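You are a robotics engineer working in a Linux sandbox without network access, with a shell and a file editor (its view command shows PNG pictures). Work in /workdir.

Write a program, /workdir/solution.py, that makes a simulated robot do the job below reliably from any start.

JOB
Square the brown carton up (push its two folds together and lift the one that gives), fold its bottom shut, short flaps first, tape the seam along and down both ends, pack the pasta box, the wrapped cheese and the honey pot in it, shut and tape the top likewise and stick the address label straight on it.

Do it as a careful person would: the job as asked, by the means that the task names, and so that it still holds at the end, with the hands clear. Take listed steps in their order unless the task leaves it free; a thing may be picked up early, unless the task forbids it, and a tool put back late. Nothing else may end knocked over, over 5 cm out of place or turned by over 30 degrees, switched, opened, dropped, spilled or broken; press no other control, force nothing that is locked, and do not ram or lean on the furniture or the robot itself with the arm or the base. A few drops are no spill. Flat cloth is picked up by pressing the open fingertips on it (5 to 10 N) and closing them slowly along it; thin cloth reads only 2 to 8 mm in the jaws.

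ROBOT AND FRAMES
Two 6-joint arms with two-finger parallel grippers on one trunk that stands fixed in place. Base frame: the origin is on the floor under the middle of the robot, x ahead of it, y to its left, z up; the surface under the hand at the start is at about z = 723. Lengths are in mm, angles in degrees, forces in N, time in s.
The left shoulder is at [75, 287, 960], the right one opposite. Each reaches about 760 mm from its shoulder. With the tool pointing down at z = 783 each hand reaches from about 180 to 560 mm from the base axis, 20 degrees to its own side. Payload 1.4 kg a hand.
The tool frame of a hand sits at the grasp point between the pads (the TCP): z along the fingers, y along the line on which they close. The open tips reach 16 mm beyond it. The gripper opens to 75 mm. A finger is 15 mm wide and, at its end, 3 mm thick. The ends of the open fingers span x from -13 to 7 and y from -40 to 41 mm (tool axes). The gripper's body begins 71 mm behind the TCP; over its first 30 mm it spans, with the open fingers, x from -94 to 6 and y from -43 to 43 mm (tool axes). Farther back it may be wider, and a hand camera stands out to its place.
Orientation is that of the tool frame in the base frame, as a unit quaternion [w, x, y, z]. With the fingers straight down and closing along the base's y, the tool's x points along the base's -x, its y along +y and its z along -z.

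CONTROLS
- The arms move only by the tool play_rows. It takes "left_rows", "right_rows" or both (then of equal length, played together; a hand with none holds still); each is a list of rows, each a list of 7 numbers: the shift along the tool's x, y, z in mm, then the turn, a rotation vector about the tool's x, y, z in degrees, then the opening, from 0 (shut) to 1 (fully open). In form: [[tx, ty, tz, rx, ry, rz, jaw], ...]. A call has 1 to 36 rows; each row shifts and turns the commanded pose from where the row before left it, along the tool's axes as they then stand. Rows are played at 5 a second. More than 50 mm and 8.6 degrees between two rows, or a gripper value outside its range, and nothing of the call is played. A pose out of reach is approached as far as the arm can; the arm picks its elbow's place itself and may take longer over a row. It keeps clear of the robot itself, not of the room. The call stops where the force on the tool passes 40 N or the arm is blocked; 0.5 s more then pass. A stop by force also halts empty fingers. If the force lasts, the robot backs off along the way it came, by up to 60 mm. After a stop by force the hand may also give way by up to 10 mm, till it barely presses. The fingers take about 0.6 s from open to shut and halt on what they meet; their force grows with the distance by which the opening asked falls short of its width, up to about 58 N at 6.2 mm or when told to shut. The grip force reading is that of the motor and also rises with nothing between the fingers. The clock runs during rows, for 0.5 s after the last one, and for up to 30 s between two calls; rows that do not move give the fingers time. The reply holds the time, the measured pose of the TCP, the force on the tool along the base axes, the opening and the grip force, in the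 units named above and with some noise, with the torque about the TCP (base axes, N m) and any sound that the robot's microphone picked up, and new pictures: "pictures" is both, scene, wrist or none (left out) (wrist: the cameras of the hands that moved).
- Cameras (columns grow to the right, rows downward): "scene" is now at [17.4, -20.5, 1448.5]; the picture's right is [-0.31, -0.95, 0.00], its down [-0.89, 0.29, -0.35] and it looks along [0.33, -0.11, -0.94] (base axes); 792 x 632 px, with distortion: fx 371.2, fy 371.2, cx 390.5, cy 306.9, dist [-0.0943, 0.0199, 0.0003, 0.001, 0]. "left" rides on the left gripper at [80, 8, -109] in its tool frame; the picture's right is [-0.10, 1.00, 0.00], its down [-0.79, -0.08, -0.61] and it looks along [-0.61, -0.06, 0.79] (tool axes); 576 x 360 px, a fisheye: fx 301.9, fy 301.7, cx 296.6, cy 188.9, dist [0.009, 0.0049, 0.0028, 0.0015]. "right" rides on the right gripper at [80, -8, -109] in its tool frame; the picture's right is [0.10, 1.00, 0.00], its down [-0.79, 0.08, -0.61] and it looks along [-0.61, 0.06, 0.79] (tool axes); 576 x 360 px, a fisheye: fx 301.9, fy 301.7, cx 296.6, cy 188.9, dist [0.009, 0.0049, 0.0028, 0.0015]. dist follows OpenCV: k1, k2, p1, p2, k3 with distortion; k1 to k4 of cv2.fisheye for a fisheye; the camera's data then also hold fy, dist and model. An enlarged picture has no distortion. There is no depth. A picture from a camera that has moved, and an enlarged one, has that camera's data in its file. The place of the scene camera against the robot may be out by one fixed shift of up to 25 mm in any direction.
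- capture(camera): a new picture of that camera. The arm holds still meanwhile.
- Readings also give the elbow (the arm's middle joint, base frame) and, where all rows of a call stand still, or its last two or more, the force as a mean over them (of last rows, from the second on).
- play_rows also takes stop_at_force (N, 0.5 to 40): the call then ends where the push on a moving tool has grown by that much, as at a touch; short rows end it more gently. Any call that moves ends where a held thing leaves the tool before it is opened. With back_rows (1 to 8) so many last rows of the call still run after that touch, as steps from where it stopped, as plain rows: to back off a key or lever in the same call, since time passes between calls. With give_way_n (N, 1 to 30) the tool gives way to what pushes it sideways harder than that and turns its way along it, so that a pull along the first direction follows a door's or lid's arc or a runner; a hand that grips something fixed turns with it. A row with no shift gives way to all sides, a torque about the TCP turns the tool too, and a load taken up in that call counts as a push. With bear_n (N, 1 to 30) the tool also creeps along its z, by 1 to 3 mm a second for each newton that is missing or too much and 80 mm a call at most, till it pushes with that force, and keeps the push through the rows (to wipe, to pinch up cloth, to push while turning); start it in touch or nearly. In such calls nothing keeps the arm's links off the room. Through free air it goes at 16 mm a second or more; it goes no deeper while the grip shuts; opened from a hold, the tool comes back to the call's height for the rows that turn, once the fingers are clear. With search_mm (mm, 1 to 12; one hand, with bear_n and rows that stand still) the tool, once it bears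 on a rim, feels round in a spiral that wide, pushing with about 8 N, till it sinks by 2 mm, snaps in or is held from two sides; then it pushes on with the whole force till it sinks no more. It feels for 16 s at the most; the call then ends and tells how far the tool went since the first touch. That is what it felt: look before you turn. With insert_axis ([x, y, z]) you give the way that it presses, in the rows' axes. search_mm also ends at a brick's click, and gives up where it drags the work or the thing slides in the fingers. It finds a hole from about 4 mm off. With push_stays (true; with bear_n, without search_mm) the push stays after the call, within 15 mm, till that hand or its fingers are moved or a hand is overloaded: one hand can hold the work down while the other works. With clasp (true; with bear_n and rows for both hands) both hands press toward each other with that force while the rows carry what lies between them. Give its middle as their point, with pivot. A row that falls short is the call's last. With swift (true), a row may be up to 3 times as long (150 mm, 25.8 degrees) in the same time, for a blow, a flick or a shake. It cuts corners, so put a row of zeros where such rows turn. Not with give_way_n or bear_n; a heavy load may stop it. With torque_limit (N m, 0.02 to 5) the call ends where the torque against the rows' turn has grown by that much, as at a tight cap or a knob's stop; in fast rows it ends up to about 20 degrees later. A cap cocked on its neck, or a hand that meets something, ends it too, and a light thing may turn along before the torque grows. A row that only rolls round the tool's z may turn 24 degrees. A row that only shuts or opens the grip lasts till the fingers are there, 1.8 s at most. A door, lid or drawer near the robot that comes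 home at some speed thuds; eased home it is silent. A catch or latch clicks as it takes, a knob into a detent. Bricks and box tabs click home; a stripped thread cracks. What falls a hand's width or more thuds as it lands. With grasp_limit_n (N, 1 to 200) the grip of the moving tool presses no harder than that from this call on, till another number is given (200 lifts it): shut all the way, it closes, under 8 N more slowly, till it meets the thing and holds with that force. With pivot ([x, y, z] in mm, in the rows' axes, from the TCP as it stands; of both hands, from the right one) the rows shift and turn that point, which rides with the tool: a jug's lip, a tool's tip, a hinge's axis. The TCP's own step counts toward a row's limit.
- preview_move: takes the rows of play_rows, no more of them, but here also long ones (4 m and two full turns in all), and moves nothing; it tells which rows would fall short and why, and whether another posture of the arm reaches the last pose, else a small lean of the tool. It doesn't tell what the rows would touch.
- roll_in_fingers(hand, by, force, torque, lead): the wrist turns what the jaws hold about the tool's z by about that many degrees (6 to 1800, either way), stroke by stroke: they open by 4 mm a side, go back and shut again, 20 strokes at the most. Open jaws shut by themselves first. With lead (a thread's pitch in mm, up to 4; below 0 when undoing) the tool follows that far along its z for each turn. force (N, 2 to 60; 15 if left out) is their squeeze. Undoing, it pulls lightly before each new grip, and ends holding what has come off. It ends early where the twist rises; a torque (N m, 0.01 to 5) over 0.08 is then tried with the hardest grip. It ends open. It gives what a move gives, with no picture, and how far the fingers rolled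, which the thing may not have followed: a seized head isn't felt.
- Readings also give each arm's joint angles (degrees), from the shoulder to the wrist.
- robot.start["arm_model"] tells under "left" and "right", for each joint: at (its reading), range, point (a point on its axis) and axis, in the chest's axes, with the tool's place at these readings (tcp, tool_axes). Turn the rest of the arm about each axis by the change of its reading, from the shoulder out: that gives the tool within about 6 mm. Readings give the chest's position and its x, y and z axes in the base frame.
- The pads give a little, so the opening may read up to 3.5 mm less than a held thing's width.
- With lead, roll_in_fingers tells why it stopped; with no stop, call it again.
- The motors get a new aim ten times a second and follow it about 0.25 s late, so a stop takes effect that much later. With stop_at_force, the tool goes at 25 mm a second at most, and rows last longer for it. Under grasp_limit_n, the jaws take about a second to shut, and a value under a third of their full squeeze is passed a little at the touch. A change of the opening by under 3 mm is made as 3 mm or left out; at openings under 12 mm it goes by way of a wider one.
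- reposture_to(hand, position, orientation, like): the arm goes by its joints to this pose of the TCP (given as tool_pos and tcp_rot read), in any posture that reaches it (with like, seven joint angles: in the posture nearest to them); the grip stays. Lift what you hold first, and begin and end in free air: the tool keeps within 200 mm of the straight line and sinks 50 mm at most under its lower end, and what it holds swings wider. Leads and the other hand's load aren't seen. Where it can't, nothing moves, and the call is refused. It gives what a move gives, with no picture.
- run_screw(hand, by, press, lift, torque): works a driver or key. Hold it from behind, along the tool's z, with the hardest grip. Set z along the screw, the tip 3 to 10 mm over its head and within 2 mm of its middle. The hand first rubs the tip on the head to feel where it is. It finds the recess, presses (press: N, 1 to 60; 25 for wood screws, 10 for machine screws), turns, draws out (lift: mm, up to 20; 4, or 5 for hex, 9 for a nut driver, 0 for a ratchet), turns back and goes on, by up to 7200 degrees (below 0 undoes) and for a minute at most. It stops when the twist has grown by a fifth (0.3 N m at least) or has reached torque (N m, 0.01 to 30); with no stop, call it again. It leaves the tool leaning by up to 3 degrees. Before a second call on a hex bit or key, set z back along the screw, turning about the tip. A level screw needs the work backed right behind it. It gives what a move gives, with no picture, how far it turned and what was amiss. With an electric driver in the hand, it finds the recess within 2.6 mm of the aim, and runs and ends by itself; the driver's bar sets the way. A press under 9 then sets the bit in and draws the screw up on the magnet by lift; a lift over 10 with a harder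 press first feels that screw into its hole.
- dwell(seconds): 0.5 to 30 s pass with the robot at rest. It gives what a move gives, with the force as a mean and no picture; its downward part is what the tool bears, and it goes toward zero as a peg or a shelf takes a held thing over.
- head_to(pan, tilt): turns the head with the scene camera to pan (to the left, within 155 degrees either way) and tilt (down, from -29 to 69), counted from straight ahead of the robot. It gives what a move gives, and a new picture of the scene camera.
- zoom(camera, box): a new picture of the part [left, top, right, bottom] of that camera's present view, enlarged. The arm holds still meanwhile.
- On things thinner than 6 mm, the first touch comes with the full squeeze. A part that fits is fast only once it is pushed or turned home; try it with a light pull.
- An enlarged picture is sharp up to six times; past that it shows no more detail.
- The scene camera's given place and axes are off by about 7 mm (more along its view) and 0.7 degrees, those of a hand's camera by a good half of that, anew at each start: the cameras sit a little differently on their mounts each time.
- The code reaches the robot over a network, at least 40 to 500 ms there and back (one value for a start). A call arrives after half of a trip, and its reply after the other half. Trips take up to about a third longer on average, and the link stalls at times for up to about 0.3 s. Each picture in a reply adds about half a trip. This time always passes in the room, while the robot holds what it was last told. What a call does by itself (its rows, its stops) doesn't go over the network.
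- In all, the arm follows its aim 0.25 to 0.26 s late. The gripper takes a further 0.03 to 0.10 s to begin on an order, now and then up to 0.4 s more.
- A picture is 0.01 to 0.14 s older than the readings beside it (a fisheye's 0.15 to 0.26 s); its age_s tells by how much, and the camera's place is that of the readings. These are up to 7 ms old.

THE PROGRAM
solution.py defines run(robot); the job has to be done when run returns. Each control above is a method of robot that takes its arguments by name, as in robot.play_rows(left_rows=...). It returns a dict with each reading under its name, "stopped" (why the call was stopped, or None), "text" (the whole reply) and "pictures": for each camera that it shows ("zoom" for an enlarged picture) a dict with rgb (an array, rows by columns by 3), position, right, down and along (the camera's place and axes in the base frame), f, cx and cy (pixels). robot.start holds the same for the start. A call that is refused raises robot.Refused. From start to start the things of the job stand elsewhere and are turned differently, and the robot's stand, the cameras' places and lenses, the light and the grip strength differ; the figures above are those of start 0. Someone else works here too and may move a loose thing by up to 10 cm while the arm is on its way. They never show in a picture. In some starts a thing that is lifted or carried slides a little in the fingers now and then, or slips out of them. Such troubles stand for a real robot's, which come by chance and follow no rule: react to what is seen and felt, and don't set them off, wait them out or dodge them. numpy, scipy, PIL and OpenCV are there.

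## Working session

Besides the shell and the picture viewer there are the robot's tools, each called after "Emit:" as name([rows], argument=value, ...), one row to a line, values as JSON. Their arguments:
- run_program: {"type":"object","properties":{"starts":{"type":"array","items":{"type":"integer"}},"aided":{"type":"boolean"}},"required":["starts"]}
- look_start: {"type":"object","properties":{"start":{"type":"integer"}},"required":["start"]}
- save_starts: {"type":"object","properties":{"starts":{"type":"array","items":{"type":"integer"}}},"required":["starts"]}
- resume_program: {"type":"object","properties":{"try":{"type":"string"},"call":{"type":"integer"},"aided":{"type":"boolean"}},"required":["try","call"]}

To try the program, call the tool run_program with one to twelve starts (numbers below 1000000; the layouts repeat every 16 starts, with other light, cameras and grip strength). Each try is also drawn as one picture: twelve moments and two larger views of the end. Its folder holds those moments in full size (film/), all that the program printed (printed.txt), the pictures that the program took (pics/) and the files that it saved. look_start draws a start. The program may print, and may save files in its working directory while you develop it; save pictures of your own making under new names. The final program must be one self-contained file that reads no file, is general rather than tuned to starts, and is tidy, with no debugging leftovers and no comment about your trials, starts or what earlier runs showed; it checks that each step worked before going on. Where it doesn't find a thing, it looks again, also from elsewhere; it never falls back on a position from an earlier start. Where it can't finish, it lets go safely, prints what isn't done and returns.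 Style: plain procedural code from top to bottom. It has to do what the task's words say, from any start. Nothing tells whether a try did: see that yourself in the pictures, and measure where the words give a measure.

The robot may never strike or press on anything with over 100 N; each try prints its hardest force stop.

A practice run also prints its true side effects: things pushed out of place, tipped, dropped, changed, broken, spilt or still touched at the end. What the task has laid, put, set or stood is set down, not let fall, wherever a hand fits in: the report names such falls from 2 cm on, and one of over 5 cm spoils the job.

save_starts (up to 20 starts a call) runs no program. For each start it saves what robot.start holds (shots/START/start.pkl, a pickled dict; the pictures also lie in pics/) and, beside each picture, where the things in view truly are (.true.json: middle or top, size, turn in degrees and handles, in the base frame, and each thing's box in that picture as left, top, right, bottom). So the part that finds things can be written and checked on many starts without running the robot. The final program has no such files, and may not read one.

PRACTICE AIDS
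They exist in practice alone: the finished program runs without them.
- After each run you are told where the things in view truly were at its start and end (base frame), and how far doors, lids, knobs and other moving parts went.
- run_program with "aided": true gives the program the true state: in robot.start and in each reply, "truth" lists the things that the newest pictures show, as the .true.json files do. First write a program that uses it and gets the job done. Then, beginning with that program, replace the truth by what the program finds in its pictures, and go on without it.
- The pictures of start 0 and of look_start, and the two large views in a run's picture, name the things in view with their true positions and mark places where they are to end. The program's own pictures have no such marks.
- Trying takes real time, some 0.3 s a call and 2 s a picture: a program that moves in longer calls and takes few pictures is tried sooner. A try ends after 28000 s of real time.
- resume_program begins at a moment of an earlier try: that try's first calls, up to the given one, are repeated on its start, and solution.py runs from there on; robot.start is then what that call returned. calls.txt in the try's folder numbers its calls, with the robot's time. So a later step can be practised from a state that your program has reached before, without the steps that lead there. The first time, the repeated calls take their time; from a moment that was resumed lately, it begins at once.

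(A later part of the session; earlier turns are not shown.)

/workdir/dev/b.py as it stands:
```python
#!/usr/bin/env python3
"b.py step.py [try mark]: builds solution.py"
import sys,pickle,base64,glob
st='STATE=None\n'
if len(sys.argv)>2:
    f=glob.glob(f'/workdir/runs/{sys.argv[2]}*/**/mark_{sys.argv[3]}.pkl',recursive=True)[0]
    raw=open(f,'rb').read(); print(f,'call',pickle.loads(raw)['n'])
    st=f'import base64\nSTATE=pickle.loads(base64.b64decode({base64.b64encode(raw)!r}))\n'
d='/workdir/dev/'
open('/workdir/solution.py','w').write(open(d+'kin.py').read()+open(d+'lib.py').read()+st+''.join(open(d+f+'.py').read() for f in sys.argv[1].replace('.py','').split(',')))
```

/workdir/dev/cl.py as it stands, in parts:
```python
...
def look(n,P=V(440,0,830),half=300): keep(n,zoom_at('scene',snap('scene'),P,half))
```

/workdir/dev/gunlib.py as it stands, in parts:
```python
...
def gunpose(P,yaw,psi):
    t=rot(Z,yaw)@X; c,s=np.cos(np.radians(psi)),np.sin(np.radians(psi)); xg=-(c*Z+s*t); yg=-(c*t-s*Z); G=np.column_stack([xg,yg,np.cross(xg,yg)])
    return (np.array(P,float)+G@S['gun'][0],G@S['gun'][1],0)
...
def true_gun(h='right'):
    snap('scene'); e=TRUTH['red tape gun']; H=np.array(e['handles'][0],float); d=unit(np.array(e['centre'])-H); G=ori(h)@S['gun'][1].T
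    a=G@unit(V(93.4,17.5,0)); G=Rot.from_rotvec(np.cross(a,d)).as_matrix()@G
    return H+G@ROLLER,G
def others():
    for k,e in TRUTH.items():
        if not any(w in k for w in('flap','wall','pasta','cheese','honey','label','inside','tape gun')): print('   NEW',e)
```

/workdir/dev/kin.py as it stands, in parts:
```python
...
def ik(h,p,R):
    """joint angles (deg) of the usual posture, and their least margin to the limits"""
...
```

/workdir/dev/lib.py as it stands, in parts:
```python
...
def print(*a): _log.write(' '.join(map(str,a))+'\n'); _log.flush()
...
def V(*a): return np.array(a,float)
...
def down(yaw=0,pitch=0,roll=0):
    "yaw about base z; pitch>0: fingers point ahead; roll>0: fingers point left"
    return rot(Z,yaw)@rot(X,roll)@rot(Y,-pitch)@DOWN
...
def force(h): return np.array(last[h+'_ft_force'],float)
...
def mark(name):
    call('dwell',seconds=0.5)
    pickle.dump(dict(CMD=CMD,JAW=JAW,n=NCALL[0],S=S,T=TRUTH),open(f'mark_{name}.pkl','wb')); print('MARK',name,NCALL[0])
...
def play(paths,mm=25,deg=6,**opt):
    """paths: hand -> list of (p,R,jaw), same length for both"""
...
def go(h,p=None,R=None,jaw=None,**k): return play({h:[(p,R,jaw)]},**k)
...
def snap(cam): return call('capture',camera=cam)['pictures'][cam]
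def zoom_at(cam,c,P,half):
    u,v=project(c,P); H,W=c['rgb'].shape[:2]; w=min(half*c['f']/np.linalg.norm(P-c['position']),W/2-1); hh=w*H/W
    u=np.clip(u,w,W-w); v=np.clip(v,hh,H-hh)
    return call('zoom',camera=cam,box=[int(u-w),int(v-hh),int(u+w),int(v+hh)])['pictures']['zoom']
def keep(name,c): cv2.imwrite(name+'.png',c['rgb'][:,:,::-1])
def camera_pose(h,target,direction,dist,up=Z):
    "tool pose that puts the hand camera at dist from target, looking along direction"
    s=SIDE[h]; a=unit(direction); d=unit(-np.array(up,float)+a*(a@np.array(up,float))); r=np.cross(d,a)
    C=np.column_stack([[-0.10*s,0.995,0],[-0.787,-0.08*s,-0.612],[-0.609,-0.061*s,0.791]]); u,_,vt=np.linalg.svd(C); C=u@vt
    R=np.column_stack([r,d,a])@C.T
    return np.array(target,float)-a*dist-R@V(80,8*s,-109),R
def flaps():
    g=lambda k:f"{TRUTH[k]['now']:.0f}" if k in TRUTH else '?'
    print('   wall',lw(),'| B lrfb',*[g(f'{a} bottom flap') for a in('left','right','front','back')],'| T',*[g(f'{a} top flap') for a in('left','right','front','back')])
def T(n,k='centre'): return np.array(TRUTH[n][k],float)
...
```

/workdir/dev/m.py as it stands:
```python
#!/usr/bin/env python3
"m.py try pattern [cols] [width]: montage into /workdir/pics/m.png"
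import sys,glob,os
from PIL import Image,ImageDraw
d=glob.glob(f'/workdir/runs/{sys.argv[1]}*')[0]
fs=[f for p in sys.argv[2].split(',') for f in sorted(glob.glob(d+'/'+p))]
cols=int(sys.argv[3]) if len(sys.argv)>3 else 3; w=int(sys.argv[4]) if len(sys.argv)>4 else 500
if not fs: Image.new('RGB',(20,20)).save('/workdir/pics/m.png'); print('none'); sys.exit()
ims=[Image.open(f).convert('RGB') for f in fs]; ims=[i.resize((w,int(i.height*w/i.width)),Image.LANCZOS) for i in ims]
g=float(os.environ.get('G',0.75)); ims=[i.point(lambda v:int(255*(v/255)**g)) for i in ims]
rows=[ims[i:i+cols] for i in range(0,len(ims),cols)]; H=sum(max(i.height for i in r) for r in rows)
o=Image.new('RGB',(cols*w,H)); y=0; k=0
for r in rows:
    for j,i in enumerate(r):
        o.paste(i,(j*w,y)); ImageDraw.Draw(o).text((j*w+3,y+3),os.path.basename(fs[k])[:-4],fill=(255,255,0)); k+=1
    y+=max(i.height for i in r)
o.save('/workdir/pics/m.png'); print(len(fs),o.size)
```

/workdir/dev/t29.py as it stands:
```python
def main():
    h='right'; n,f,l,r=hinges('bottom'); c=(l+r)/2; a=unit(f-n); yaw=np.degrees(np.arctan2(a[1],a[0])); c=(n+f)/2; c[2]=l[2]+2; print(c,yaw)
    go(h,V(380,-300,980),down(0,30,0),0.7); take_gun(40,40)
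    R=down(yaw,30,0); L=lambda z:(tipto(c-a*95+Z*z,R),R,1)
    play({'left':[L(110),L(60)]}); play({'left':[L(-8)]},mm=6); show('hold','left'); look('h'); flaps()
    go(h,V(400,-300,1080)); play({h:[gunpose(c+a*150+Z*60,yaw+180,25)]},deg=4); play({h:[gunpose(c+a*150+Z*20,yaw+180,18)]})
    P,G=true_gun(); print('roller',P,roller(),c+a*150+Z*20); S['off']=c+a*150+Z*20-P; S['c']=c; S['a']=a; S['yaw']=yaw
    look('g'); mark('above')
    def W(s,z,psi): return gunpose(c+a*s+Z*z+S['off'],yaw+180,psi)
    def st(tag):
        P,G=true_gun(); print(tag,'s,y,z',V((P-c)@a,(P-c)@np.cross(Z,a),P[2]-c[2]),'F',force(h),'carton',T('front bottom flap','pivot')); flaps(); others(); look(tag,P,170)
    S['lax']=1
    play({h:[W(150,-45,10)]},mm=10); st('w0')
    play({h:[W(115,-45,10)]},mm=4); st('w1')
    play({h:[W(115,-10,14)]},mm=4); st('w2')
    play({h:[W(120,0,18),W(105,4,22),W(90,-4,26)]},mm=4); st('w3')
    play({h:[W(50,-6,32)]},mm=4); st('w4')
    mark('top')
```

Emit:
resume_program(try="048_start10", call=210, aided=true)

```text
start 10: the program ran to its end; ended at 497 s after 16 calls; force stops 0; side effects: parcel back bottom is still touched; parcel front bottom is still touched; parcel gun is still touched; picture: runs/049_start10/film.png
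truly, at the start (base frame, mm): pasta box middle [517.0, 396.0, 750.0], turned 133.0 degrees; brown carton inside top [407.0, 114.0, 806.0], turned -91.0 degrees; wrapped cheese middle [321.0, 364.0, 740.0], turned 144.0 degrees; honey pot middle [398.0, -456.0, 751.0], turned 46.0 degrees; address label middle [665.0, 279.0, 795.0], turned -112.0 degrees; brown carton back bottom flap middle [356.0, -45.0, 734.0], turned to 0.0 degrees (shut 90.0, open 0.0); brown carton front bottom flap middle [360.0, 115.0, 725.0], turned to 0.0 degrees (shut 90.0, open 0.0); brown carton back wall middle [448.0, -47.0, 734.0], turned to 178.0 degrees (shut 90.0, open 0.0); brown carton left bottom flap middle [365.0, 155.0, 731.0], turned to 0.0 degrees (shut 90.0, open 0.0); brown carton left wall middle [452.0, 153.0, 731.0], turned to 2.0 degrees (shut 90.0, open 0.0); brown carton back top flap middle [539.0, -50.0, 734.0], turned to 0.0 degrees (shut 90.0, open 0.0); brown carton front top flap middle [543.0, 110.0, 725.0], turned to 0.0 degrees (shut 90.0, open 0.0); brown carton left top flap middle [540.0, 150.0, 731.0], turned to 0.0 degrees (shut 90.0, open 0.0); red tape gun middle [443.0, -330.0, 749.0], turned 4.0 degrees
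truly, at the end (base frame, mm): brown carton middle [415.0, 76.0, 854.0], turned -177.0 degrees; pasta box middle [517.0, 396.0, 750.0], turned 133.0 degrees; wrapped cheese middle [321.0, 364.0, 740.0], turned 144.0 degrees; honey pot middle [398.0, -456.0, 751.0], turned 46.0 degrees; address label middle [665.0, 279.0, 795.0], turned -112.0 degrees; brown carton right bottom flap middle [336.0, -11.0, 895.0], turned to 98.3 degrees (shut 90.0, open 0.0); brown carton right wall middle [296.0, -12.0, 854.0], turned to 88.8 degrees (shut 90.0, open 0.0); red tape gun middle [514.0, -150.0, 1104.0], turned -12.0 degrees; brown carton back bottom flap middle [418.0, -47.0, 913.0], turned to 79.1 degrees (shut 90.0, open 0.0); brown carton front bottom flap middle [417.0, 36.0, 905.0], turned to 90.7 degrees (shut 90.0, open 0.0); brown carton back wall middle [421.0, -87.0, 854.0], turned to 91.2 degrees (shut 90.0, open 0.0); brown carton right top flap middle [296.0, -12.0, 767.0], turned to -0.1 degrees (shut 90.0, open 0.0); brown carton left bottom flap middle [499.0, 0.0, 894.0], turned to 99.4 degrees (shut 90.0, open 0.0); brown carton back top flap middle [420.0, -83.0, 763.0], turned to 6.3 degrees (shut 90.0, open 0.0); brown carton front top flap middle [415.0, 78.0, 763.0], turned to -2.3 degrees (shut 90.0, open 0.0); brown carton left wall middle [539.0, 1.0, 854.0], turned to 88.8 degrees (shut 90.0, open 0.0)
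truly, parts that move: brown carton back bottom flap turns from 90 (shut) to 0 (open) degrees: 0 at the start, -1.6 to 90.7 on the way, 79.1 at the end; brown carton front bottom flap turns from 90 (shut) to 0 (open) degrees: 0 at the start, -1.8 to 90.7 on the way, 90.7 at the end; brown carton back wall turns from 90 (shut) to 0 (open) degrees: 178 at the start, 89.6 to 178 on the way, 91.2 at the end; brown carton left bottom flap turns from 90 (shut) to 0 (open) degrees: 0 at the start, -1.1 to 163.4 on the way, 99.4 at the end; brown carton left wall turns from 90 (shut) to 0 (open) degrees: 2 at the start, 2 to 90.4 on the way, 88.8 at the end; brown carton back top flap turns from 90 (shut) to 0 (open) degrees: 0 at the start, 0 to 7.3 on the way, 6.3 at the end; brown carton front top flap turns from 90 (shut) to 0 (open) degrees: 0 at the start, -3.4 to 1.1 on the way, -2.3 at the end; brown carton left top flap turns from 90 (shut) to 0 (open) degrees: 0 at the start, 0 to 0.8 on the way, 0.7 at the end
```

```bash
cd /workdir; head -c 3500 runs/049*/log.txt; python3 dev/m.py 049 'h.png,g.png,w*.png' 4 390
```

```text
[417.5  -5.5 907. ] 3.0622870854000537
grip #218 r p [ 393.9 -352.4  746.2] d [-7.7 -1.1  7.5] dR [-0.6  0.9  0.7] F [-3.  -0.4 -0.1] gap 22.0
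up #219 r p [ 379.5 -351.7  964.2] d [-11.4  -0.5  -1.8] dR [-0.5  3.   0.1] F [ 0.7  0.6 -7.9] gap 22.0
{'name': 'red tape gun', 'centre': [427.0, -325.0, 963.0], 'size': [307.0, 125.0, 58.0], 'yaw': 7.0, 'tilt': 4, 'foot_top_z': [924.0, 1002.0], 'handles': [[336.0, -354.0, 968.0]]}
hold #221 l p [312.4 -14.5 919. ] d [ 0.3 -3.4  7.6] dR [-1.1 -0.9 -0.1] F [-5.3 -1.8 18.5] gap 74.5
   wall 89.1 | B lrfb 99 98 91 79 | T 1 -0 -2 6
  !! reach right [ 481.5  -87.1 1132.4] [12.  40.7 24.7 90.  59.  68.3] -2.0
  TEXT 225 right hand out of reach, approached as far as the arm can: row 15 (row 15: joint 4 at its end (1 is at the shoulder); short by 13.0 mm and 4.0 degrees)
ABORT reach 225
1 (1560, 311)
```

View /workdir/pics/m.png

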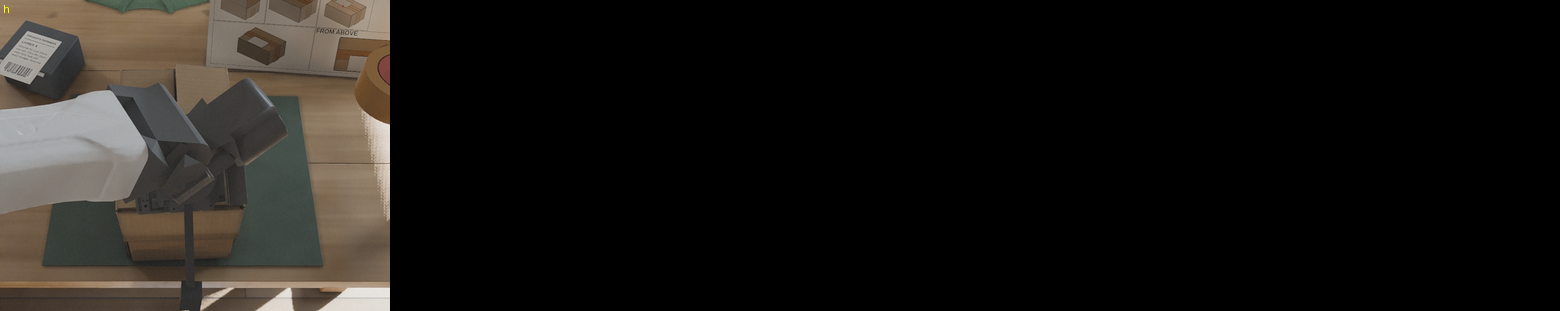

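```bash
cd /workdir/dev; python3 - <<'E'
s=open('t29.py').read()
s=s.replace("go(h,V(400,-300,1080)); play({h:[gunpose(c+a*150+Z*60,yaw+180,25)]},deg=4); play({h:[gunpose(c+a*150+Z*20,yaw+180,18)]})",
"S['lax']=1; play({h:[gunpose(c+a*150+Z*40-Y*200,yaw+175,50),gunpose(c+a*150+Z*40-Y*80,yaw+180,35),gunpose(c+a*150+Z*20,yaw+180,26)]},deg=4)")
s=s.replace("W(150,-45,10)","W(150,-45,14)").replace("W(115,-45,10)","W(115,-45,12)").replace("W(115,-10,14)","W(115,-10,16)").replace("W(120,0,18),W(105,4,22),W(90,-4,26)","W(120,0,20),W(105,4,24),W(90,-4,28)")
s=s.replace("R=down(yaw,30,0); L=","R=down(yaw,30,0); L=")
open('t29.py','w').write(s)
E
python3 b.py cl,fold,gunlib,t29 048 long
```

```text
/workdir/runs/048_start10/mark_long.pkl call 210
```

Emit:
resume_program(try="048_start10", call=210, aided=true)

```text
start 10: the program ran to its end; ended at 517 s after 40 calls; force stops 0; side effects: parcel back bottom is still touched; parcel front bottom is still touched; parcel gun is still touched; picture: runs/050_start10/film.png
truly, at the start (base frame, mm): pasta box middle [517.0, 396.0, 750.0], turned 133.0 degrees; brown carton inside top [407.0, 114.0, 806.0], turned -91.0 degrees; wrapped cheese middle [321.0, 364.0, 740.0], turned 144.0 degrees; honey pot middle [398.0, -456.0, 751.0], turned 46.0 degrees; address label middle [665.0, 279.0, 795.0], turned -112.0 degrees; brown carton back bottom flap middle [356.0, -45.0, 734.0], turned to 0.0 degrees (shut 90.0, open 0.0); brown carton front bottom flap middle [360.0, 115.0, 725.0], turned to 0.0 degrees (shut 90.0, open 0.0); brown carton back wall middle [448.0, -47.0, 734.0], turned to 178.0 degrees (shut 90.0, open 0.0); brown carton left bottom flap middle [365.0, 155.0, 731.0], turned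 to 0.0 degrees (shut 90.0, open 0.0); brown carton left wall middle [452.0, 153.0, 731.0], turned to 2.0 degrees (shut 90.0, open 0.0); brown carton back top flap middle [539.0, -50.0, 734.0], turned to 0.0 degrees (shut 90.0, open 0.0); brown carton front top flap middle [543.0, 110.0, 725.0], turned to 0.0 degrees (shut 90.0, open 0.0); brown carton left top flap middle [540.0, 150.0, 731.0], turned to 0.0 degrees (shut 90.0, open 0.0); red tape gun middle [443.0, -330.0, 749.0], turned 4.0 degrees
truly, at the end (base frame, mm): brown carton middle [412.0, 74.0, 857.0], turned -176.0 degrees; pasta box middle [517.0, 396.0, 750.0], turned 133.0 degrees; brown carton inside top [417.0, -7.0, 901.0], turned -176.0 degrees; wrapped cheese middle [321.0, 364.0, 740.0], turned 144.0 degrees; honey pot middle [398.0, -456.0, 751.0], turned 46.0 degrees; address label middle [665.0, 279.0, 795.0], turned -112.0 degrees; brown carton right bottom flap middle [333.0, -15.0, 896.0], turned to 98.3 degrees (shut 90.0, open 0.0); brown carton right wall middle [293.0, -16.0, 854.0], turned to 87.9 degrees (shut 90.0, open 0.0); red tape gun middle [482.0, -6.0, 1063.0], turned 5.0 degrees; brown carton back bottom flap middle [414.0, -50.0, 916.0], turned to 77.3 degrees (shut 90.0, open 0.0); brown carton front bottom flap middle [414.0, 33.0, 907.0], turned to 90.5 degrees (shut 90.0, open 0.0); brown carton back wall middle [418.0, -89.0, 856.0], turned to 92.1 degrees (shut 90.0, open 0.0); brown carton right top flap middle [295.0, -16.0, 766.0], turned to -0.1 degrees (shut 90.0, open 0.0); brown carton left bottom flap middle [495.0, 0.0, 899.0], turned to 99.4 degrees (shut 90.0, open 0.0); brown carton front top flap middle [414.0, 78.0, 766.0], turned to -4.9 degrees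 (shut 90.0, open 0.0); brown carton left wall middle [536.0, 1.0, 860.0], turned to 87.9 degrees (shut 90.0, open 0.0)
truly, parts that move: brown carton back bottom flap turns from 90 (shut) to 0 (open) degrees: 0 at the start, 0 to 80.3 on the way, 77.3 at the end; brown carton front bottom flap turns from 90 (shut) to 0 (open) degrees: 0 at the start, 0 to 90.7 on the way, 90.5 at the end; brown carton back wall turns from 90 (shut) to 0 (open) degrees: 178 at the start, 90.9 to 178 on the way, 92.1 at the end; brown carton left bottom flap turns from 90 (shut) to 0 (open) degrees: 0 at the start, 0 to 99.4 on the way, 99.4 at the end; brown carton left wall turns from 90 (shut) to 0 (open) degrees: 2 at the start, 2 to 88.9 on the way, 87.9 at the end; brown carton back top flap turns from 90 (shut) to 0 (open) degrees: 0 at the start, 0 to 9 on the way, 9 at the end; brown carton front top flap turns from 90 (shut) to 0 (open) degrees: 0 at the start, -4.9 to 0 on the way, -4.9 at the end; brown carton left top flap turns from 90 (shut) to 0 (open) degrees: 0 at the start, 0 to 0.7 on the way, 0.7 at the end
```

```bash
cd /workdir; tail -n +5 runs/050*/log.txt | head -c 3500; python3 dev/m.py 050 'g.png,w*.png' 3 520
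```

```text
hold #221 l p [312.4 -14.6 918.9] d [ 0.3 -3.5  7.5] dR [-0.8 -0.8 -0.1] F [-5.  -2.  18.6] gap 74.5
   wall 88.9 | B lrfb 99 98 91 80 | T 1 -0 -2 6
roller [548.1 -10.2 916.8] [553.9  -3.1 923.1] [567.3   2.5 927. ]
MARK above 228
  !! reach right [ 571.6   17.2 1066. ] [ 17.6  63.1  13.8  73.9  44.4 109.4] -6.6
  TEXT 229 right hand out of reach, approached as far as the arm can: row 7 (row 7: the arm can't take that pose from this posture; short by 6.0 mm and 1.0 degrees)
w0 s,y,z [135.1 -12.2 -53.3] F [-2.8 -0.9 -4. ] carton [415.  76. 905.]
   wall 88.8 | B lrfb 99 98 91 80 | T 1 -0 -2 6
   NEW {'name': 'brown carton', 'centre': [415.0, 76.0, 854.0], 'size': [240.0, 101.0, 4.0], 'yaw': -177.0, 'tilt': 90, 'foot_top_z': [804.0, 905.0]}
   NEW {'name': 'carton leaflet', 'centre': [788.0, -275.0, 853.0], 'size': [420.0, 193.0, 265.0], 'yaw': -95.0, 'tilt': 0, 'foot_top_z': [720.0, 985.0]}
w1 s,y,z [136.1  -0.4 -41.4] F [13.3  3.5 -0.2] carton [415.  76. 905.]
   wall 88.8 | B lrfb 99 98 91 80 | T 1 -0 -2 6
   NEW {'name': 'brown carton', 'centre': [415.0, 76.0, 854.0], 'size': [240.0, 101.0, 4.0], 'yaw': -177.0, 'tilt': 90, 'foot_top_z': [804.0, 905.0]}
   NEW {'name': 'carton leaflet', 'centre': [788.0, -275.0, 853.0], 'size': [420.0, 193.0, 265.0], 'yaw': -95.0, 'tilt': 0, 'foot_top_z': [720.0, 985.0]}
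w2 s,y,z [135.2   1.1  -8.3] F [17.2  3.6  1.2] carton [415.  76. 905.]
   wall 88.8 | B lrfb 99 98 91 80 | T 1 -0 -2 6
   NEW {'name': 'brown carton', 'centre': [415.0, 76.0, 854.0], 'size': [240.0, 101.0, 4.0], 'yaw': -177.0, 'tilt': 90, 'foot_top_z': [804.0, 905.0]}
   NEW {'name': 'carton leaflet', 'centre': [788.0, -275.0, 853.0], 'size': [420.0, 193.0, 265.0], 'yaw': -95.0, 'tilt': 0, 'foot_top_z': [720.0, 985.0]}
w3 s,y,z [124.    4.7   7.4] F [12.1  2.3 -0.9] carton [415.  76. 905.]
   wall 88.8 | B lrfb 99 98 91 80 | T 1 -0 -3 7
   NEW {'name': 'brown carton', 'centre': [415.0, 76.0, 854.0], 'size': [240.0, 101.0, 4.0], 'yaw': -177.0, 'tilt': 90, 'foot_top_z': [804.0, 905.0]}
   NEW {'name': 'carton leaflet', 'centre': [788.0, -275.0, 853.0], 'size': [420.0, 193.0, 265.0], 'yaw': -95.0, 'tilt': 0, 'foot_top_z': [720.0, 985.0]}
w4 s,y,z [120.9  -2.6  16.4] F [15.9  2.8 -3.3] carton [411.  73. 907.]
   wall 88.2 | B lrfb 99 98 91 77 | T 1 -0 -5 9
   NEW {'name': 'brown carton', 'centre': [412.0, 74.0, 857.0], 'size': [240.0, 101.0, 4.0], 'yaw': -176.0, 'tilt': 90, 'foot_top_z': [804.0, 910.0]}
   NEW {'name': 'carton leaflet', 'centre': [788.0, -275.0, 853.0], 'size': [420.0, 193.0, 265.0], 'yaw': -95.0, 'tilt': 0, 'foot_top_z': [720.0, 985.0]}
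MARK top 249
6 (1560, 828)
```

View /workdir/pics/m.png

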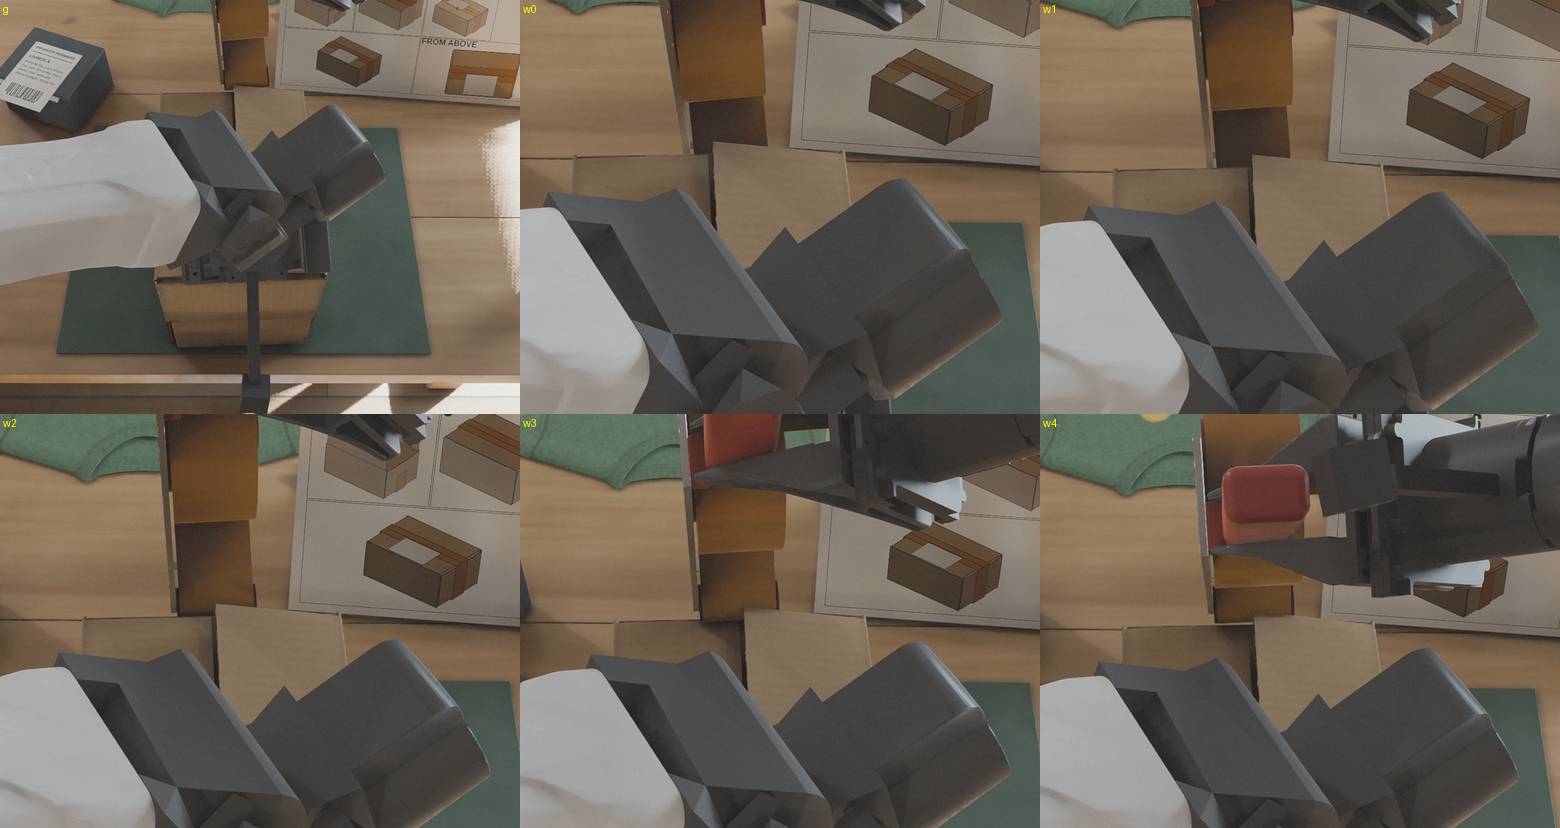

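```bash
cd /workdir/dev; cat > t30.py <<'E'
def main():
    h='right'; c,a,yaw=S['c'],S['a'],S['yaw']
    def W(s,z,psi): return gunpose(c+a*s+Z*z+S['off'],yaw+180,psi)
    def st(tag):
        P,G=true_gun(); print(tag,'s,y,z',V((P-c)@a,(P-c)@np.cross(Z,a),P[2]-c[2]),'F',force(h),'carton',T('front bottom flap','pivot')); flaps(); look(tag,P+a*30,170)
    play({h:[W(100,10,30),W(100,34,32),W(85,30,34),W(80,-14,36)]},mm=6); st('w5')
    go('left',CMD['left'][0]+V(-20,0,50)); go('left',V(330,220,1000),down(0,25,-20))
    st('w6')
    play({h:[W(30,-18,42)]},mm=5); st('w7')
    play({h:[W(-10,-18,50)]},mm=5); st('w8'); mark('mid')
    play({h:[W(-10,40,50)]},mm=5); st('w9'); others()
E
python3 b.py cl,fold,gunlib,t30 050 top
```

```text
/workdir/runs/050_start10/mark_top.pkl call 249
```

Emit:
resume_program(try="050_start10", call=249, aided=true)

```text
start 10: the program ran to its end; ended at 539 s after 23 calls; force stops 0; side effects: parcel gun is still touched; picture: runs/051_start10/film.png
truly, at the start (base frame, mm): pasta box middle [517.0, 396.0, 750.0], turned 133.0 degrees; brown carton inside top [407.0, 114.0, 806.0], turned -91.0 degrees; wrapped cheese middle [321.0, 364.0, 740.0], turned 144.0 degrees; honey pot middle [398.0, -456.0, 751.0], turned 46.0 degrees; address label middle [665.0, 279.0, 795.0], turned -112.0 degrees; brown carton back bottom flap middle [356.0, -45.0, 734.0], turned to 0.0 degrees (shut 90.0, open 0.0); brown carton front bottom flap middle [360.0, 115.0, 725.0], turned to 0.0 degrees (shut 90.0, open 0.0); brown carton back wall middle [448.0, -47.0, 734.0], turned to 178.0 degrees (shut 90.0, open 0.0); brown carton left bottom flap middle [365.0, 155.0, 731.0], turned to 0.0 degrees (shut 90.0,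 open 0.0); brown carton left wall middle [452.0, 153.0, 731.0], turned to 2.0 degrees (shut 90.0, open 0.0); brown carton back top flap middle [539.0, -50.0, 734.0], turned to 0.0 degrees (shut 90.0, open 0.0); brown carton front top flap middle [543.0, 110.0, 725.0], turned to 0.0 degrees (shut 90.0, open 0.0); brown carton left top flap middle [540.0, 150.0, 731.0], turned to 0.0 degrees (shut 90.0, open 0.0); red tape gun middle [443.0, -330.0, 749.0], turned 4.0 degrees
truly, at the end (base frame, mm): brown carton middle [415.0, 69.0, 863.0], turned -176.0 degrees; pasta box middle [517.0, 396.0, 750.0], turned 133.0 degrees; wrapped cheese middle [321.0, 364.0, 740.0], turned 144.0 degrees; honey pot middle [398.0, -456.0, 751.0], turned 46.0 degrees; address label middle [665.0, 279.0, 795.0], turned -112.0 degrees; red tape gun middle [345.0, -7.0, 1066.0], turned 9.0 degrees; brown carton right bottom flap middle [337.0, -22.0, 899.0], turned to 98.2 degrees (shut 90.0, open 0.0); brown carton front bottom flap middle [418.0, 25.0, 917.0], turned to 82.5 degrees (shut 90.0, open 0.0); brown carton back bottom flap middle [419.0, -59.0, 918.0], turned to 73.1 degrees (shut 90.0, open 0.0); brown carton right wall middle [297.0, -21.0, 858.0], turned to 87.9 degrees (shut 90.0, open 0.0); brown carton left bottom flap middle [500.0, -8.0, 898.0], turned to 99.4 degrees (shut 90.0, open 0.0); brown carton back wall middle [421.0, -94.0, 853.0], turned to 92.1 degrees (shut 90.0, open 0.0); brown carton front top flap middle [415.0, 76.0, 772.0], turned to -2.2 degrees (shut 90.0, open 0.0); brown carton right top flap middle [296.0, -16.0, 771.0], turned to -0.1 degrees (shut 90.0, open 0.0); brown carton left wall middle [540.0, -4.0, 858.0], turned to 87.9 degrees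 (shut 90.0, open 0.0); label feeder middle [689.0, 269.0, 757.0], turned -112.0 degrees
truly, parts that move: brown carton back bottom flap turns from 90 (shut) to 0 (open) degrees: 0 at the start, 0 to 89.7 on the way, 73.1 at the end; brown carton front bottom flap turns from 90 (shut) to 0 (open) degrees: 0 at the start, 0 to 90.7 on the way, 82.5 at the end; brown carton back wall turns from 90 (shut) to 0 (open) degrees: 178 at the start, 90.9 to 178 on the way, 92.1 at the end; brown carton left bottom flap turns from 90 (shut) to 0 (open) degrees: 0 at the start, 0 to 99.4 on the way, 99.4 at the end; brown carton left wall turns from 90 (shut) to 0 (open) degrees: 2 at the start, 2 to 87.9 on the way, 87.9 at the end; brown carton back top flap turns from 90 (shut) to 0 (open) degrees: 0 at the start, 0 to 9 on the way, 7.3 at the end; brown carton front top flap turns from 90 (shut) to 0 (open) degrees: 0 at the start, -4.9 to 0 on the way, -2.2 at the end; brown carton left top flap turns from 90 (shut) to 0 (open) degrees: 0 at the start, 0 to 0.7 on the way, 0.7 at the end
```

```bash
cd /workdir; cat runs/051*/log.txt | head -c 3500; python3 dev/m.py 051 'w*.png' 3 520
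```

```text
  TEXT 250 heard: rip
w5 s,y,z [107.3  26.3  11.8] F [2.2 0.7 3.7] carton [415.  78. 905.]
   wall 88.1 | B lrfb 99 98 91 90 | T 1 -0 -3 7
w6 s,y,z [108.9  26.4  11.7] F [2.7 0.8 4.5] carton [415.  78. 905.]
   wall 87.9 | B lrfb 99 98 91 89 | T 1 -0 -2 6
w7 s,y,z [64.8 30.6 11.2] F [4.5 1.  3.8] carton [415.  78. 905.]
   wall 87.9 | B lrfb 99 98 91 77 | T 1 -0 -2 6
w8 s,y,z [20.3 28.3  9.7] F [4.6 2.6 1.9] carton [415.  78. 905.]
   wall 87.9 | B lrfb 99 98 91 76 | T 1 -0 -2 6
MARK mid 267
  TEXT 268 heard: snap
w9 s,y,z [-3.7 15.8 26.2] F [-0.1  1.8 -8.4] carton [415.  66. 913.]
   wall 87.9 | B lrfb 99 98 82 73 | T 1 -0 -2 7
   NEW {'name': 'brown carton', 'centre': [415.0, 69.0, 863.0], 'size': [240.0, 101.0, 4.0], 'yaw': -176.0, 'tilt': 93, 'foot_top_z': [812.0, 913.0]}
   NEW {'name': 'carton leaflet', 'centre': [788.0, -275.0, 853.0], 'size': [420.0, 193.0, 265.0], 'yaw': -95.0, 'tilt': 0, 'foot_top_z': [720.0, 985.0]}
5 (1560, 828)
```

View /workdir/pics/m.png

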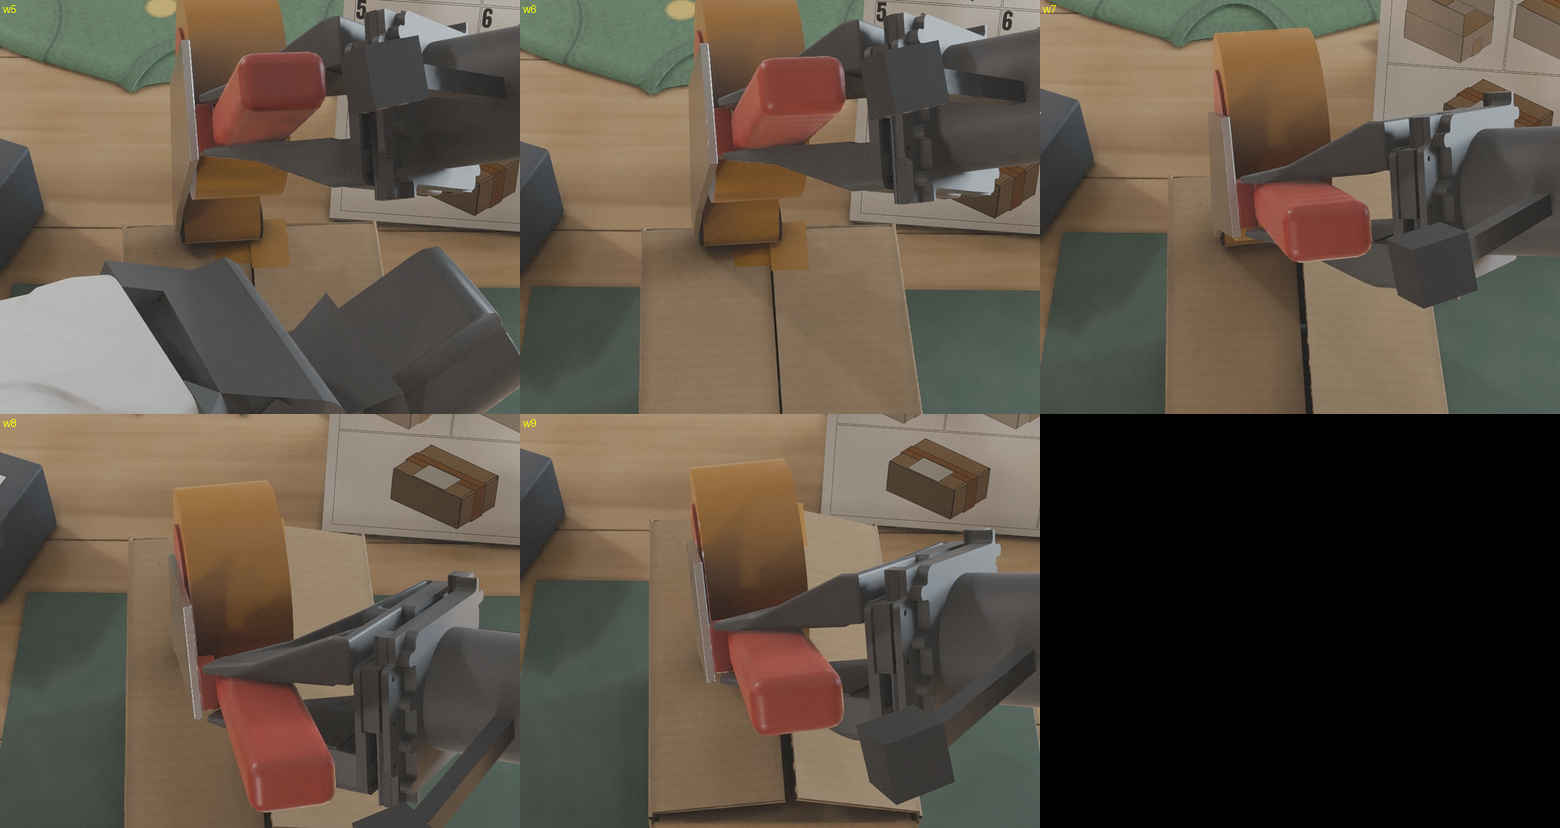

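```bash
cd /workdir/dev; cat > t31.py <<'E'
def main():
    h='right'; c,a,yaw=S['c'],S['a'],S['yaw']
    def W(s,z,psi): return gunpose(c+a*s+Z*z+S['off'],yaw+180,psi)
    play({h:[W(-10,40,50)]},mm=5); look('x0',c,200); play({h:[W(0,70,55)]},mm=5); look('x1',c,200); flaps()
    p,R,j=W(60,70,55); play({h:[(p-Y*200,R,j)]}); look('x2',c,170); flaps(); look('x3',c+a*80,80)
    P=c+a*120-Z*30
    for k,(d,dist) in enumerate(((V(-0.45,-0.8,-0.4),190),)):
        p,R=camera_pose('left',P,d,dist); print(ik('left',p,R)); play({'left':[(V(450,280,1000),R,1),(p,R,1)]}); keep('y%d'%k,zoom_at('left',snap('left'),P,110))
    print(last['text'])
E
python3 b.py cl,fold,gunlib,t31 051 mid
```

```text
/workdir/runs/051_start10/mark_mid.pkl call 267
```

Emit:
resume_program(try="051_start10", call=267, aided=true)

```text
start 10: the program ran to its end; ended at 546 s after 15 calls; force stops 0; side effects: parcel gun is still touched; picture: runs/052_start10/film.png
truly, at the start (base frame, mm): pasta box middle [517.0, 396.0, 750.0], turned 133.0 degrees; brown carton inside top [407.0, 114.0, 806.0], turned -91.0 degrees; wrapped cheese middle [321.0, 364.0, 740.0], turned 144.0 degrees; honey pot middle [398.0, -456.0, 751.0], turned 46.0 degrees; address label middle [665.0, 279.0, 795.0], turned -112.0 degrees; brown carton back bottom flap middle [356.0, -45.0, 734.0], turned to 0.0 degrees (shut 90.0, open 0.0); brown carton front bottom flap middle [360.0, 115.0, 725.0], turned to 0.0 degrees (shut 90.0, open 0.0); brown carton back wall middle [448.0, -47.0, 734.0], turned to 178.0 degrees (shut 90.0, open 0.0); brown carton left bottom flap middle [365.0, 155.0, 731.0], turned to 0.0 degrees (shut 90.0, open 0.0); brown carton left wall middle [452.0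, 153.0, 731.0], turned to 2.0 degrees (shut 90.0, open 0.0); brown carton back top flap middle [539.0, -50.0, 734.0], turned to 0.0 degrees (shut 90.0, open 0.0); brown carton front top flap middle [543.0, 110.0, 725.0], turned to 0.0 degrees (shut 90.0, open 0.0); brown carton left top flap middle [540.0, 150.0, 731.0], turned to 0.0 degrees (shut 90.0, open 0.0); red tape gun middle [443.0, -330.0, 749.0], turned 4.0 degrees
truly, at the end (base frame, mm): brown carton middle [414.0, 80.0, 854.0], turned -176.0 degrees; pasta box middle [517.0, 396.0, 750.0], turned 133.0 degrees; brown carton inside top [420.0, -1.0, 899.0], turned -176.0 degrees; wrapped cheese middle [321.0, 364.0, 740.0], turned 144.0 degrees; honey pot middle [398.0, -456.0, 751.0], turned 46.0 degrees; address label middle [665.0, 279.0, 795.0], turned -112.0 degrees; red tape gun middle [418.0, -207.0, 1095.0], turned 8.0 degrees; brown carton front bottom flap middle [417.0, 41.0, 913.0], turned to 79.0 degrees (shut 90.0, open 0.0); brown carton back bottom flap middle [418.0, -44.0, 917.0], turned to 73.1 degrees (shut 90.0, open 0.0); brown carton right bottom flap middle [336.0, -9.0, 895.0], turned to 98.2 degrees (shut 90.0, open 0.0); brown carton front top flap middle [414.0, 81.0, 763.0], turned to -1.2 degrees (shut 90.0, open 0.0); brown carton left bottom flap middle [499.0, 6.0, 895.0], turned to 99.3 degrees (shut 90.0, open 0.0); brown carton back wall middle [421.0, -83.0, 854.0], turned to 92.1 degrees (shut 90.0, open 0.0); brown carton right wall middle [296.0, -10.0, 854.0], turned to 87.9 degrees (shut 90.0, open 0.0); brown carton left wall middle [539.0, 7.0, 854.0], turned to 87.9 degrees (shut 90.0, open 0.0); brown carton right top flap middle [296.0, -10.0, 767.0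], turned to -0.1 degrees (shut 90.0, open 0.0)
truly, parts that move: brown carton back bottom flap turns from 90 (shut) to 0 (open) degrees: 0 at the start, 0 to 89.7 on the way, 73.1 at the end; brown carton front bottom flap turns from 90 (shut) to 0 (open) degrees: 0 at the start, 0 to 90.6 on the way, 79 at the end; brown carton back wall turns from 90 (shut) to 0 (open) degrees: 178 at the start, 91.9 to 178 on the way, 92.1 at the end; brown carton left bottom flap turns from 90 (shut) to 0 (open) degrees: 0 at the start, 0 to 99.4 on the way, 99.3 at the end; brown carton left wall turns from 90 (shut) to 0 (open) degrees: 2 at the start, 2 to 88.1 on the way, 87.9 at the end; brown carton back top flap turns from 90 (shut) to 0 (open) degrees: 0 at the start, 0 to 0 on the way, 0 at the end; brown carton front top flap turns from 90 (shut) to 0 (open) degrees: 0 at the start, -4.9 to 0 on the way, -1.2 at the end; brown carton left top flap turns from 90 (shut) to 0 (open) degrees: 0 at the start, 0 to 0 on the way, 0 at the end
```

```bash
cd /workdir; cat runs/052*/log.txt | head -c 1500; python3 dev/m.py 052 'x*.png,y*.png' 3 520
```

```text
  TEXT 268 heard: snap
   wall 87.9 | B lrfb 99 98 79 73 | T 1 -0 -1 6
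   wall 87.9 | B lrfb 99 98 79 73 | T 1 -0 -1 6
(array([ 12.1, 107. ,  13.8, 189.8,  22.2, -32.6]), np.float64(-101.77170463018894))
  !! reach left [561.2  43.5 901.7] [ 12.1 107.   13.8 189.8  22.2 -32.6] -101.8
  TEXT 279 left hand out of reach, approached as far as the arm can: row 8 (row 8: joint 4 at its end (1 is at the shoulder); short by 6.0 mm and 6.0 degrees)
clock: 542.9
left_tool_pos: [369.3, 239.9, 996.6]
left_tcp_rot: [-0.104, -0.165, 0.944, -0.265]
left_ft_force: [-7.7, -1.8, -2.0]
left_wrist_torque: [0.13, 0.02, 0.05]
left_finger_gap: 75.1
left_finger_force: 0.1
left_joint angles: [-6.2, 25.2, 0.0, 79.2, 86.9, 58.7, 10.4]
left_elbow: [191.9, 314.0, 1199.1]
left hand out of reach, approached as far as the arm can: row 8 (row 8: joint 4 at its end (1 is at the shoulder); short by 6.0 mm and 6.0 degrees)
right_tool_pos: [364.6, -203.1, 1112.8]
right_tcp_rot: [-0.003, 0.421, 0.711, 0.563]
right_ft_force: [1.0, 1.0, -4.0]
right_wrist_torque: [-0.14, 0.26, -0.11]
right_finger_gap: 22.0
right_finger_force: 28.9
right_joint angles: [-13.8, -11.6, 0.0, 116.7, 39.0, 26.8, 69.9]
right_elbow: [28.0, -292.1, 1219.0]
left joints allow a turn about the tool's z of: [20.0, -110.0]
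chest position: [0.1, 0.0, 959.9]
chest axes: [[1.0, 0.0, -0.0001], [0.0, 1.0, 0.0], [0.0001, 0.0, 1.0]]
head pan, tilt: [-0.1, 58.0]
5 (1560, 934)
```

View /workdir/pics/m.png

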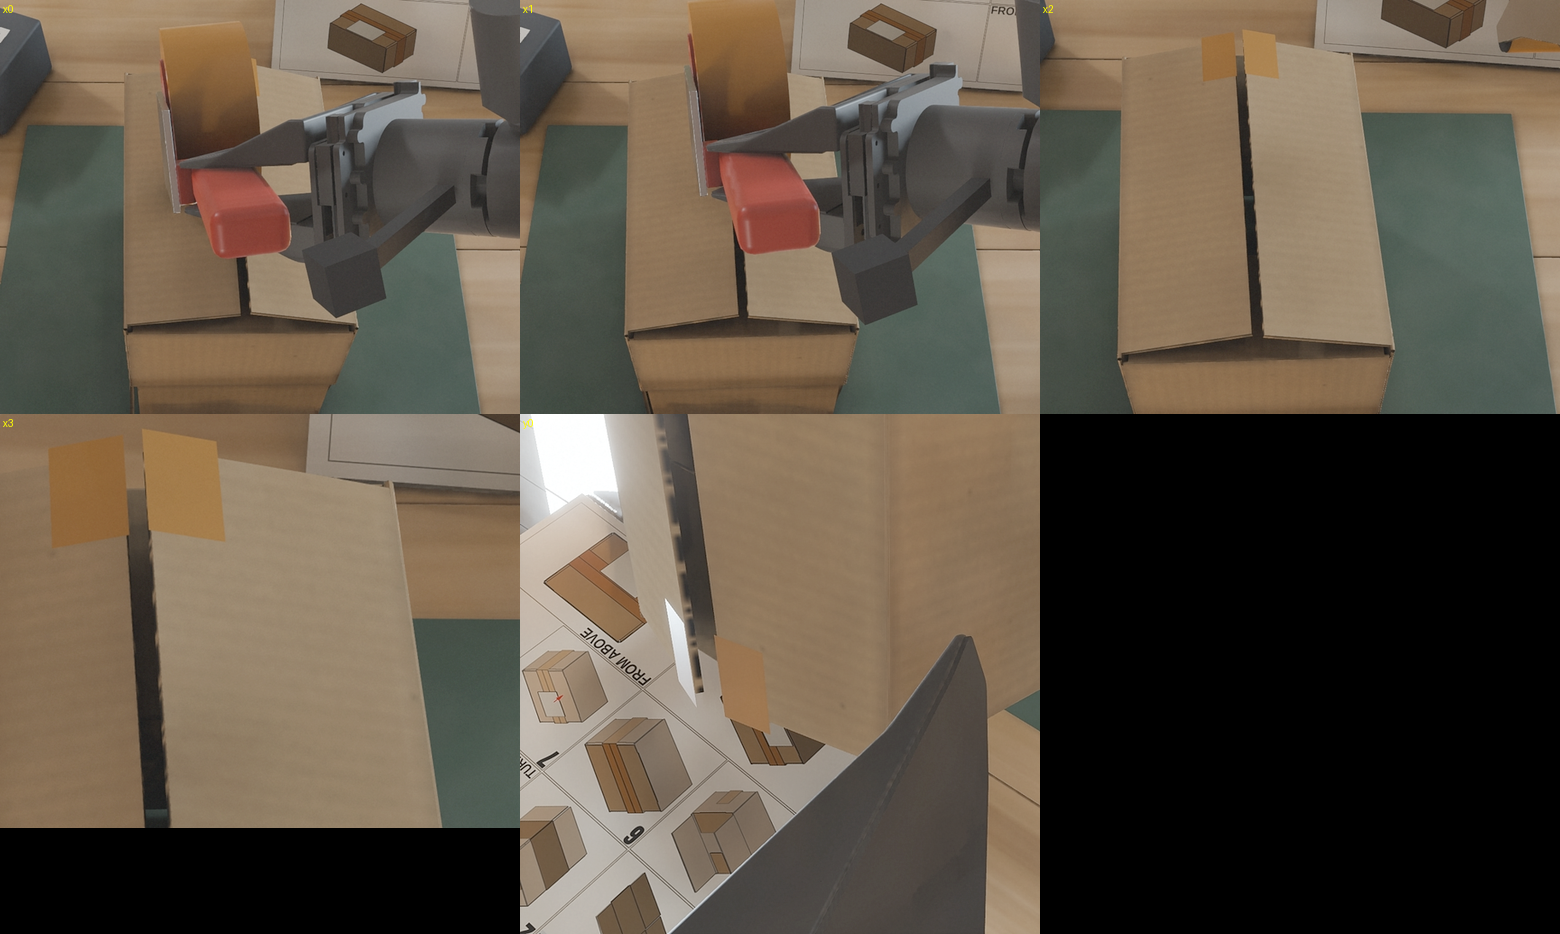

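```bash
cd /workdir; ls runs/052*/film; python3 -c "
from PIL import Image
import glob
for f in sorted(glob.glob('runs/052*/film/*')): print(f,Image.open(f).size)
im=Image.open('runs/052_start10/film.png'); print(im.size); w,h=im.size; im.crop((0,int(h*0.55),w,h)).save('pics/m.png')"
```

```text
00_513s.png
01_536s.png
02_536s.png
03_538s.png
04_538s.png
05_540s.png
06_540s.png
07_540s.png
08_540s.png
09_546s.png
10_546s.png
11_546s.png
runs/052_start10/film/00_513s.png (640, 400)
runs/052_start10/film/01_536s.png (640, 400)
runs/052_start10/film/02_536s.png (640, 400)
runs/052_start10/film/03_538s.png (640, 400)
runs/052_start10/film/04_538s.png (640, 400)
runs/052_start10/film/05_540s.png (640, 400)
runs/052_start10/film/06_540s.png (640, 400)
runs/052_start10/film/07_540s.png (640, 400)
runs/052_start10/film/08_540s.png (640, 400)
runs/052_start10/film/09_546s.png (640, 400)
runs/052_start10/film/10_546s.png (640, 400)
runs/052_start10/film/11_546s.png (640, 400)
(1280, 1000)
```

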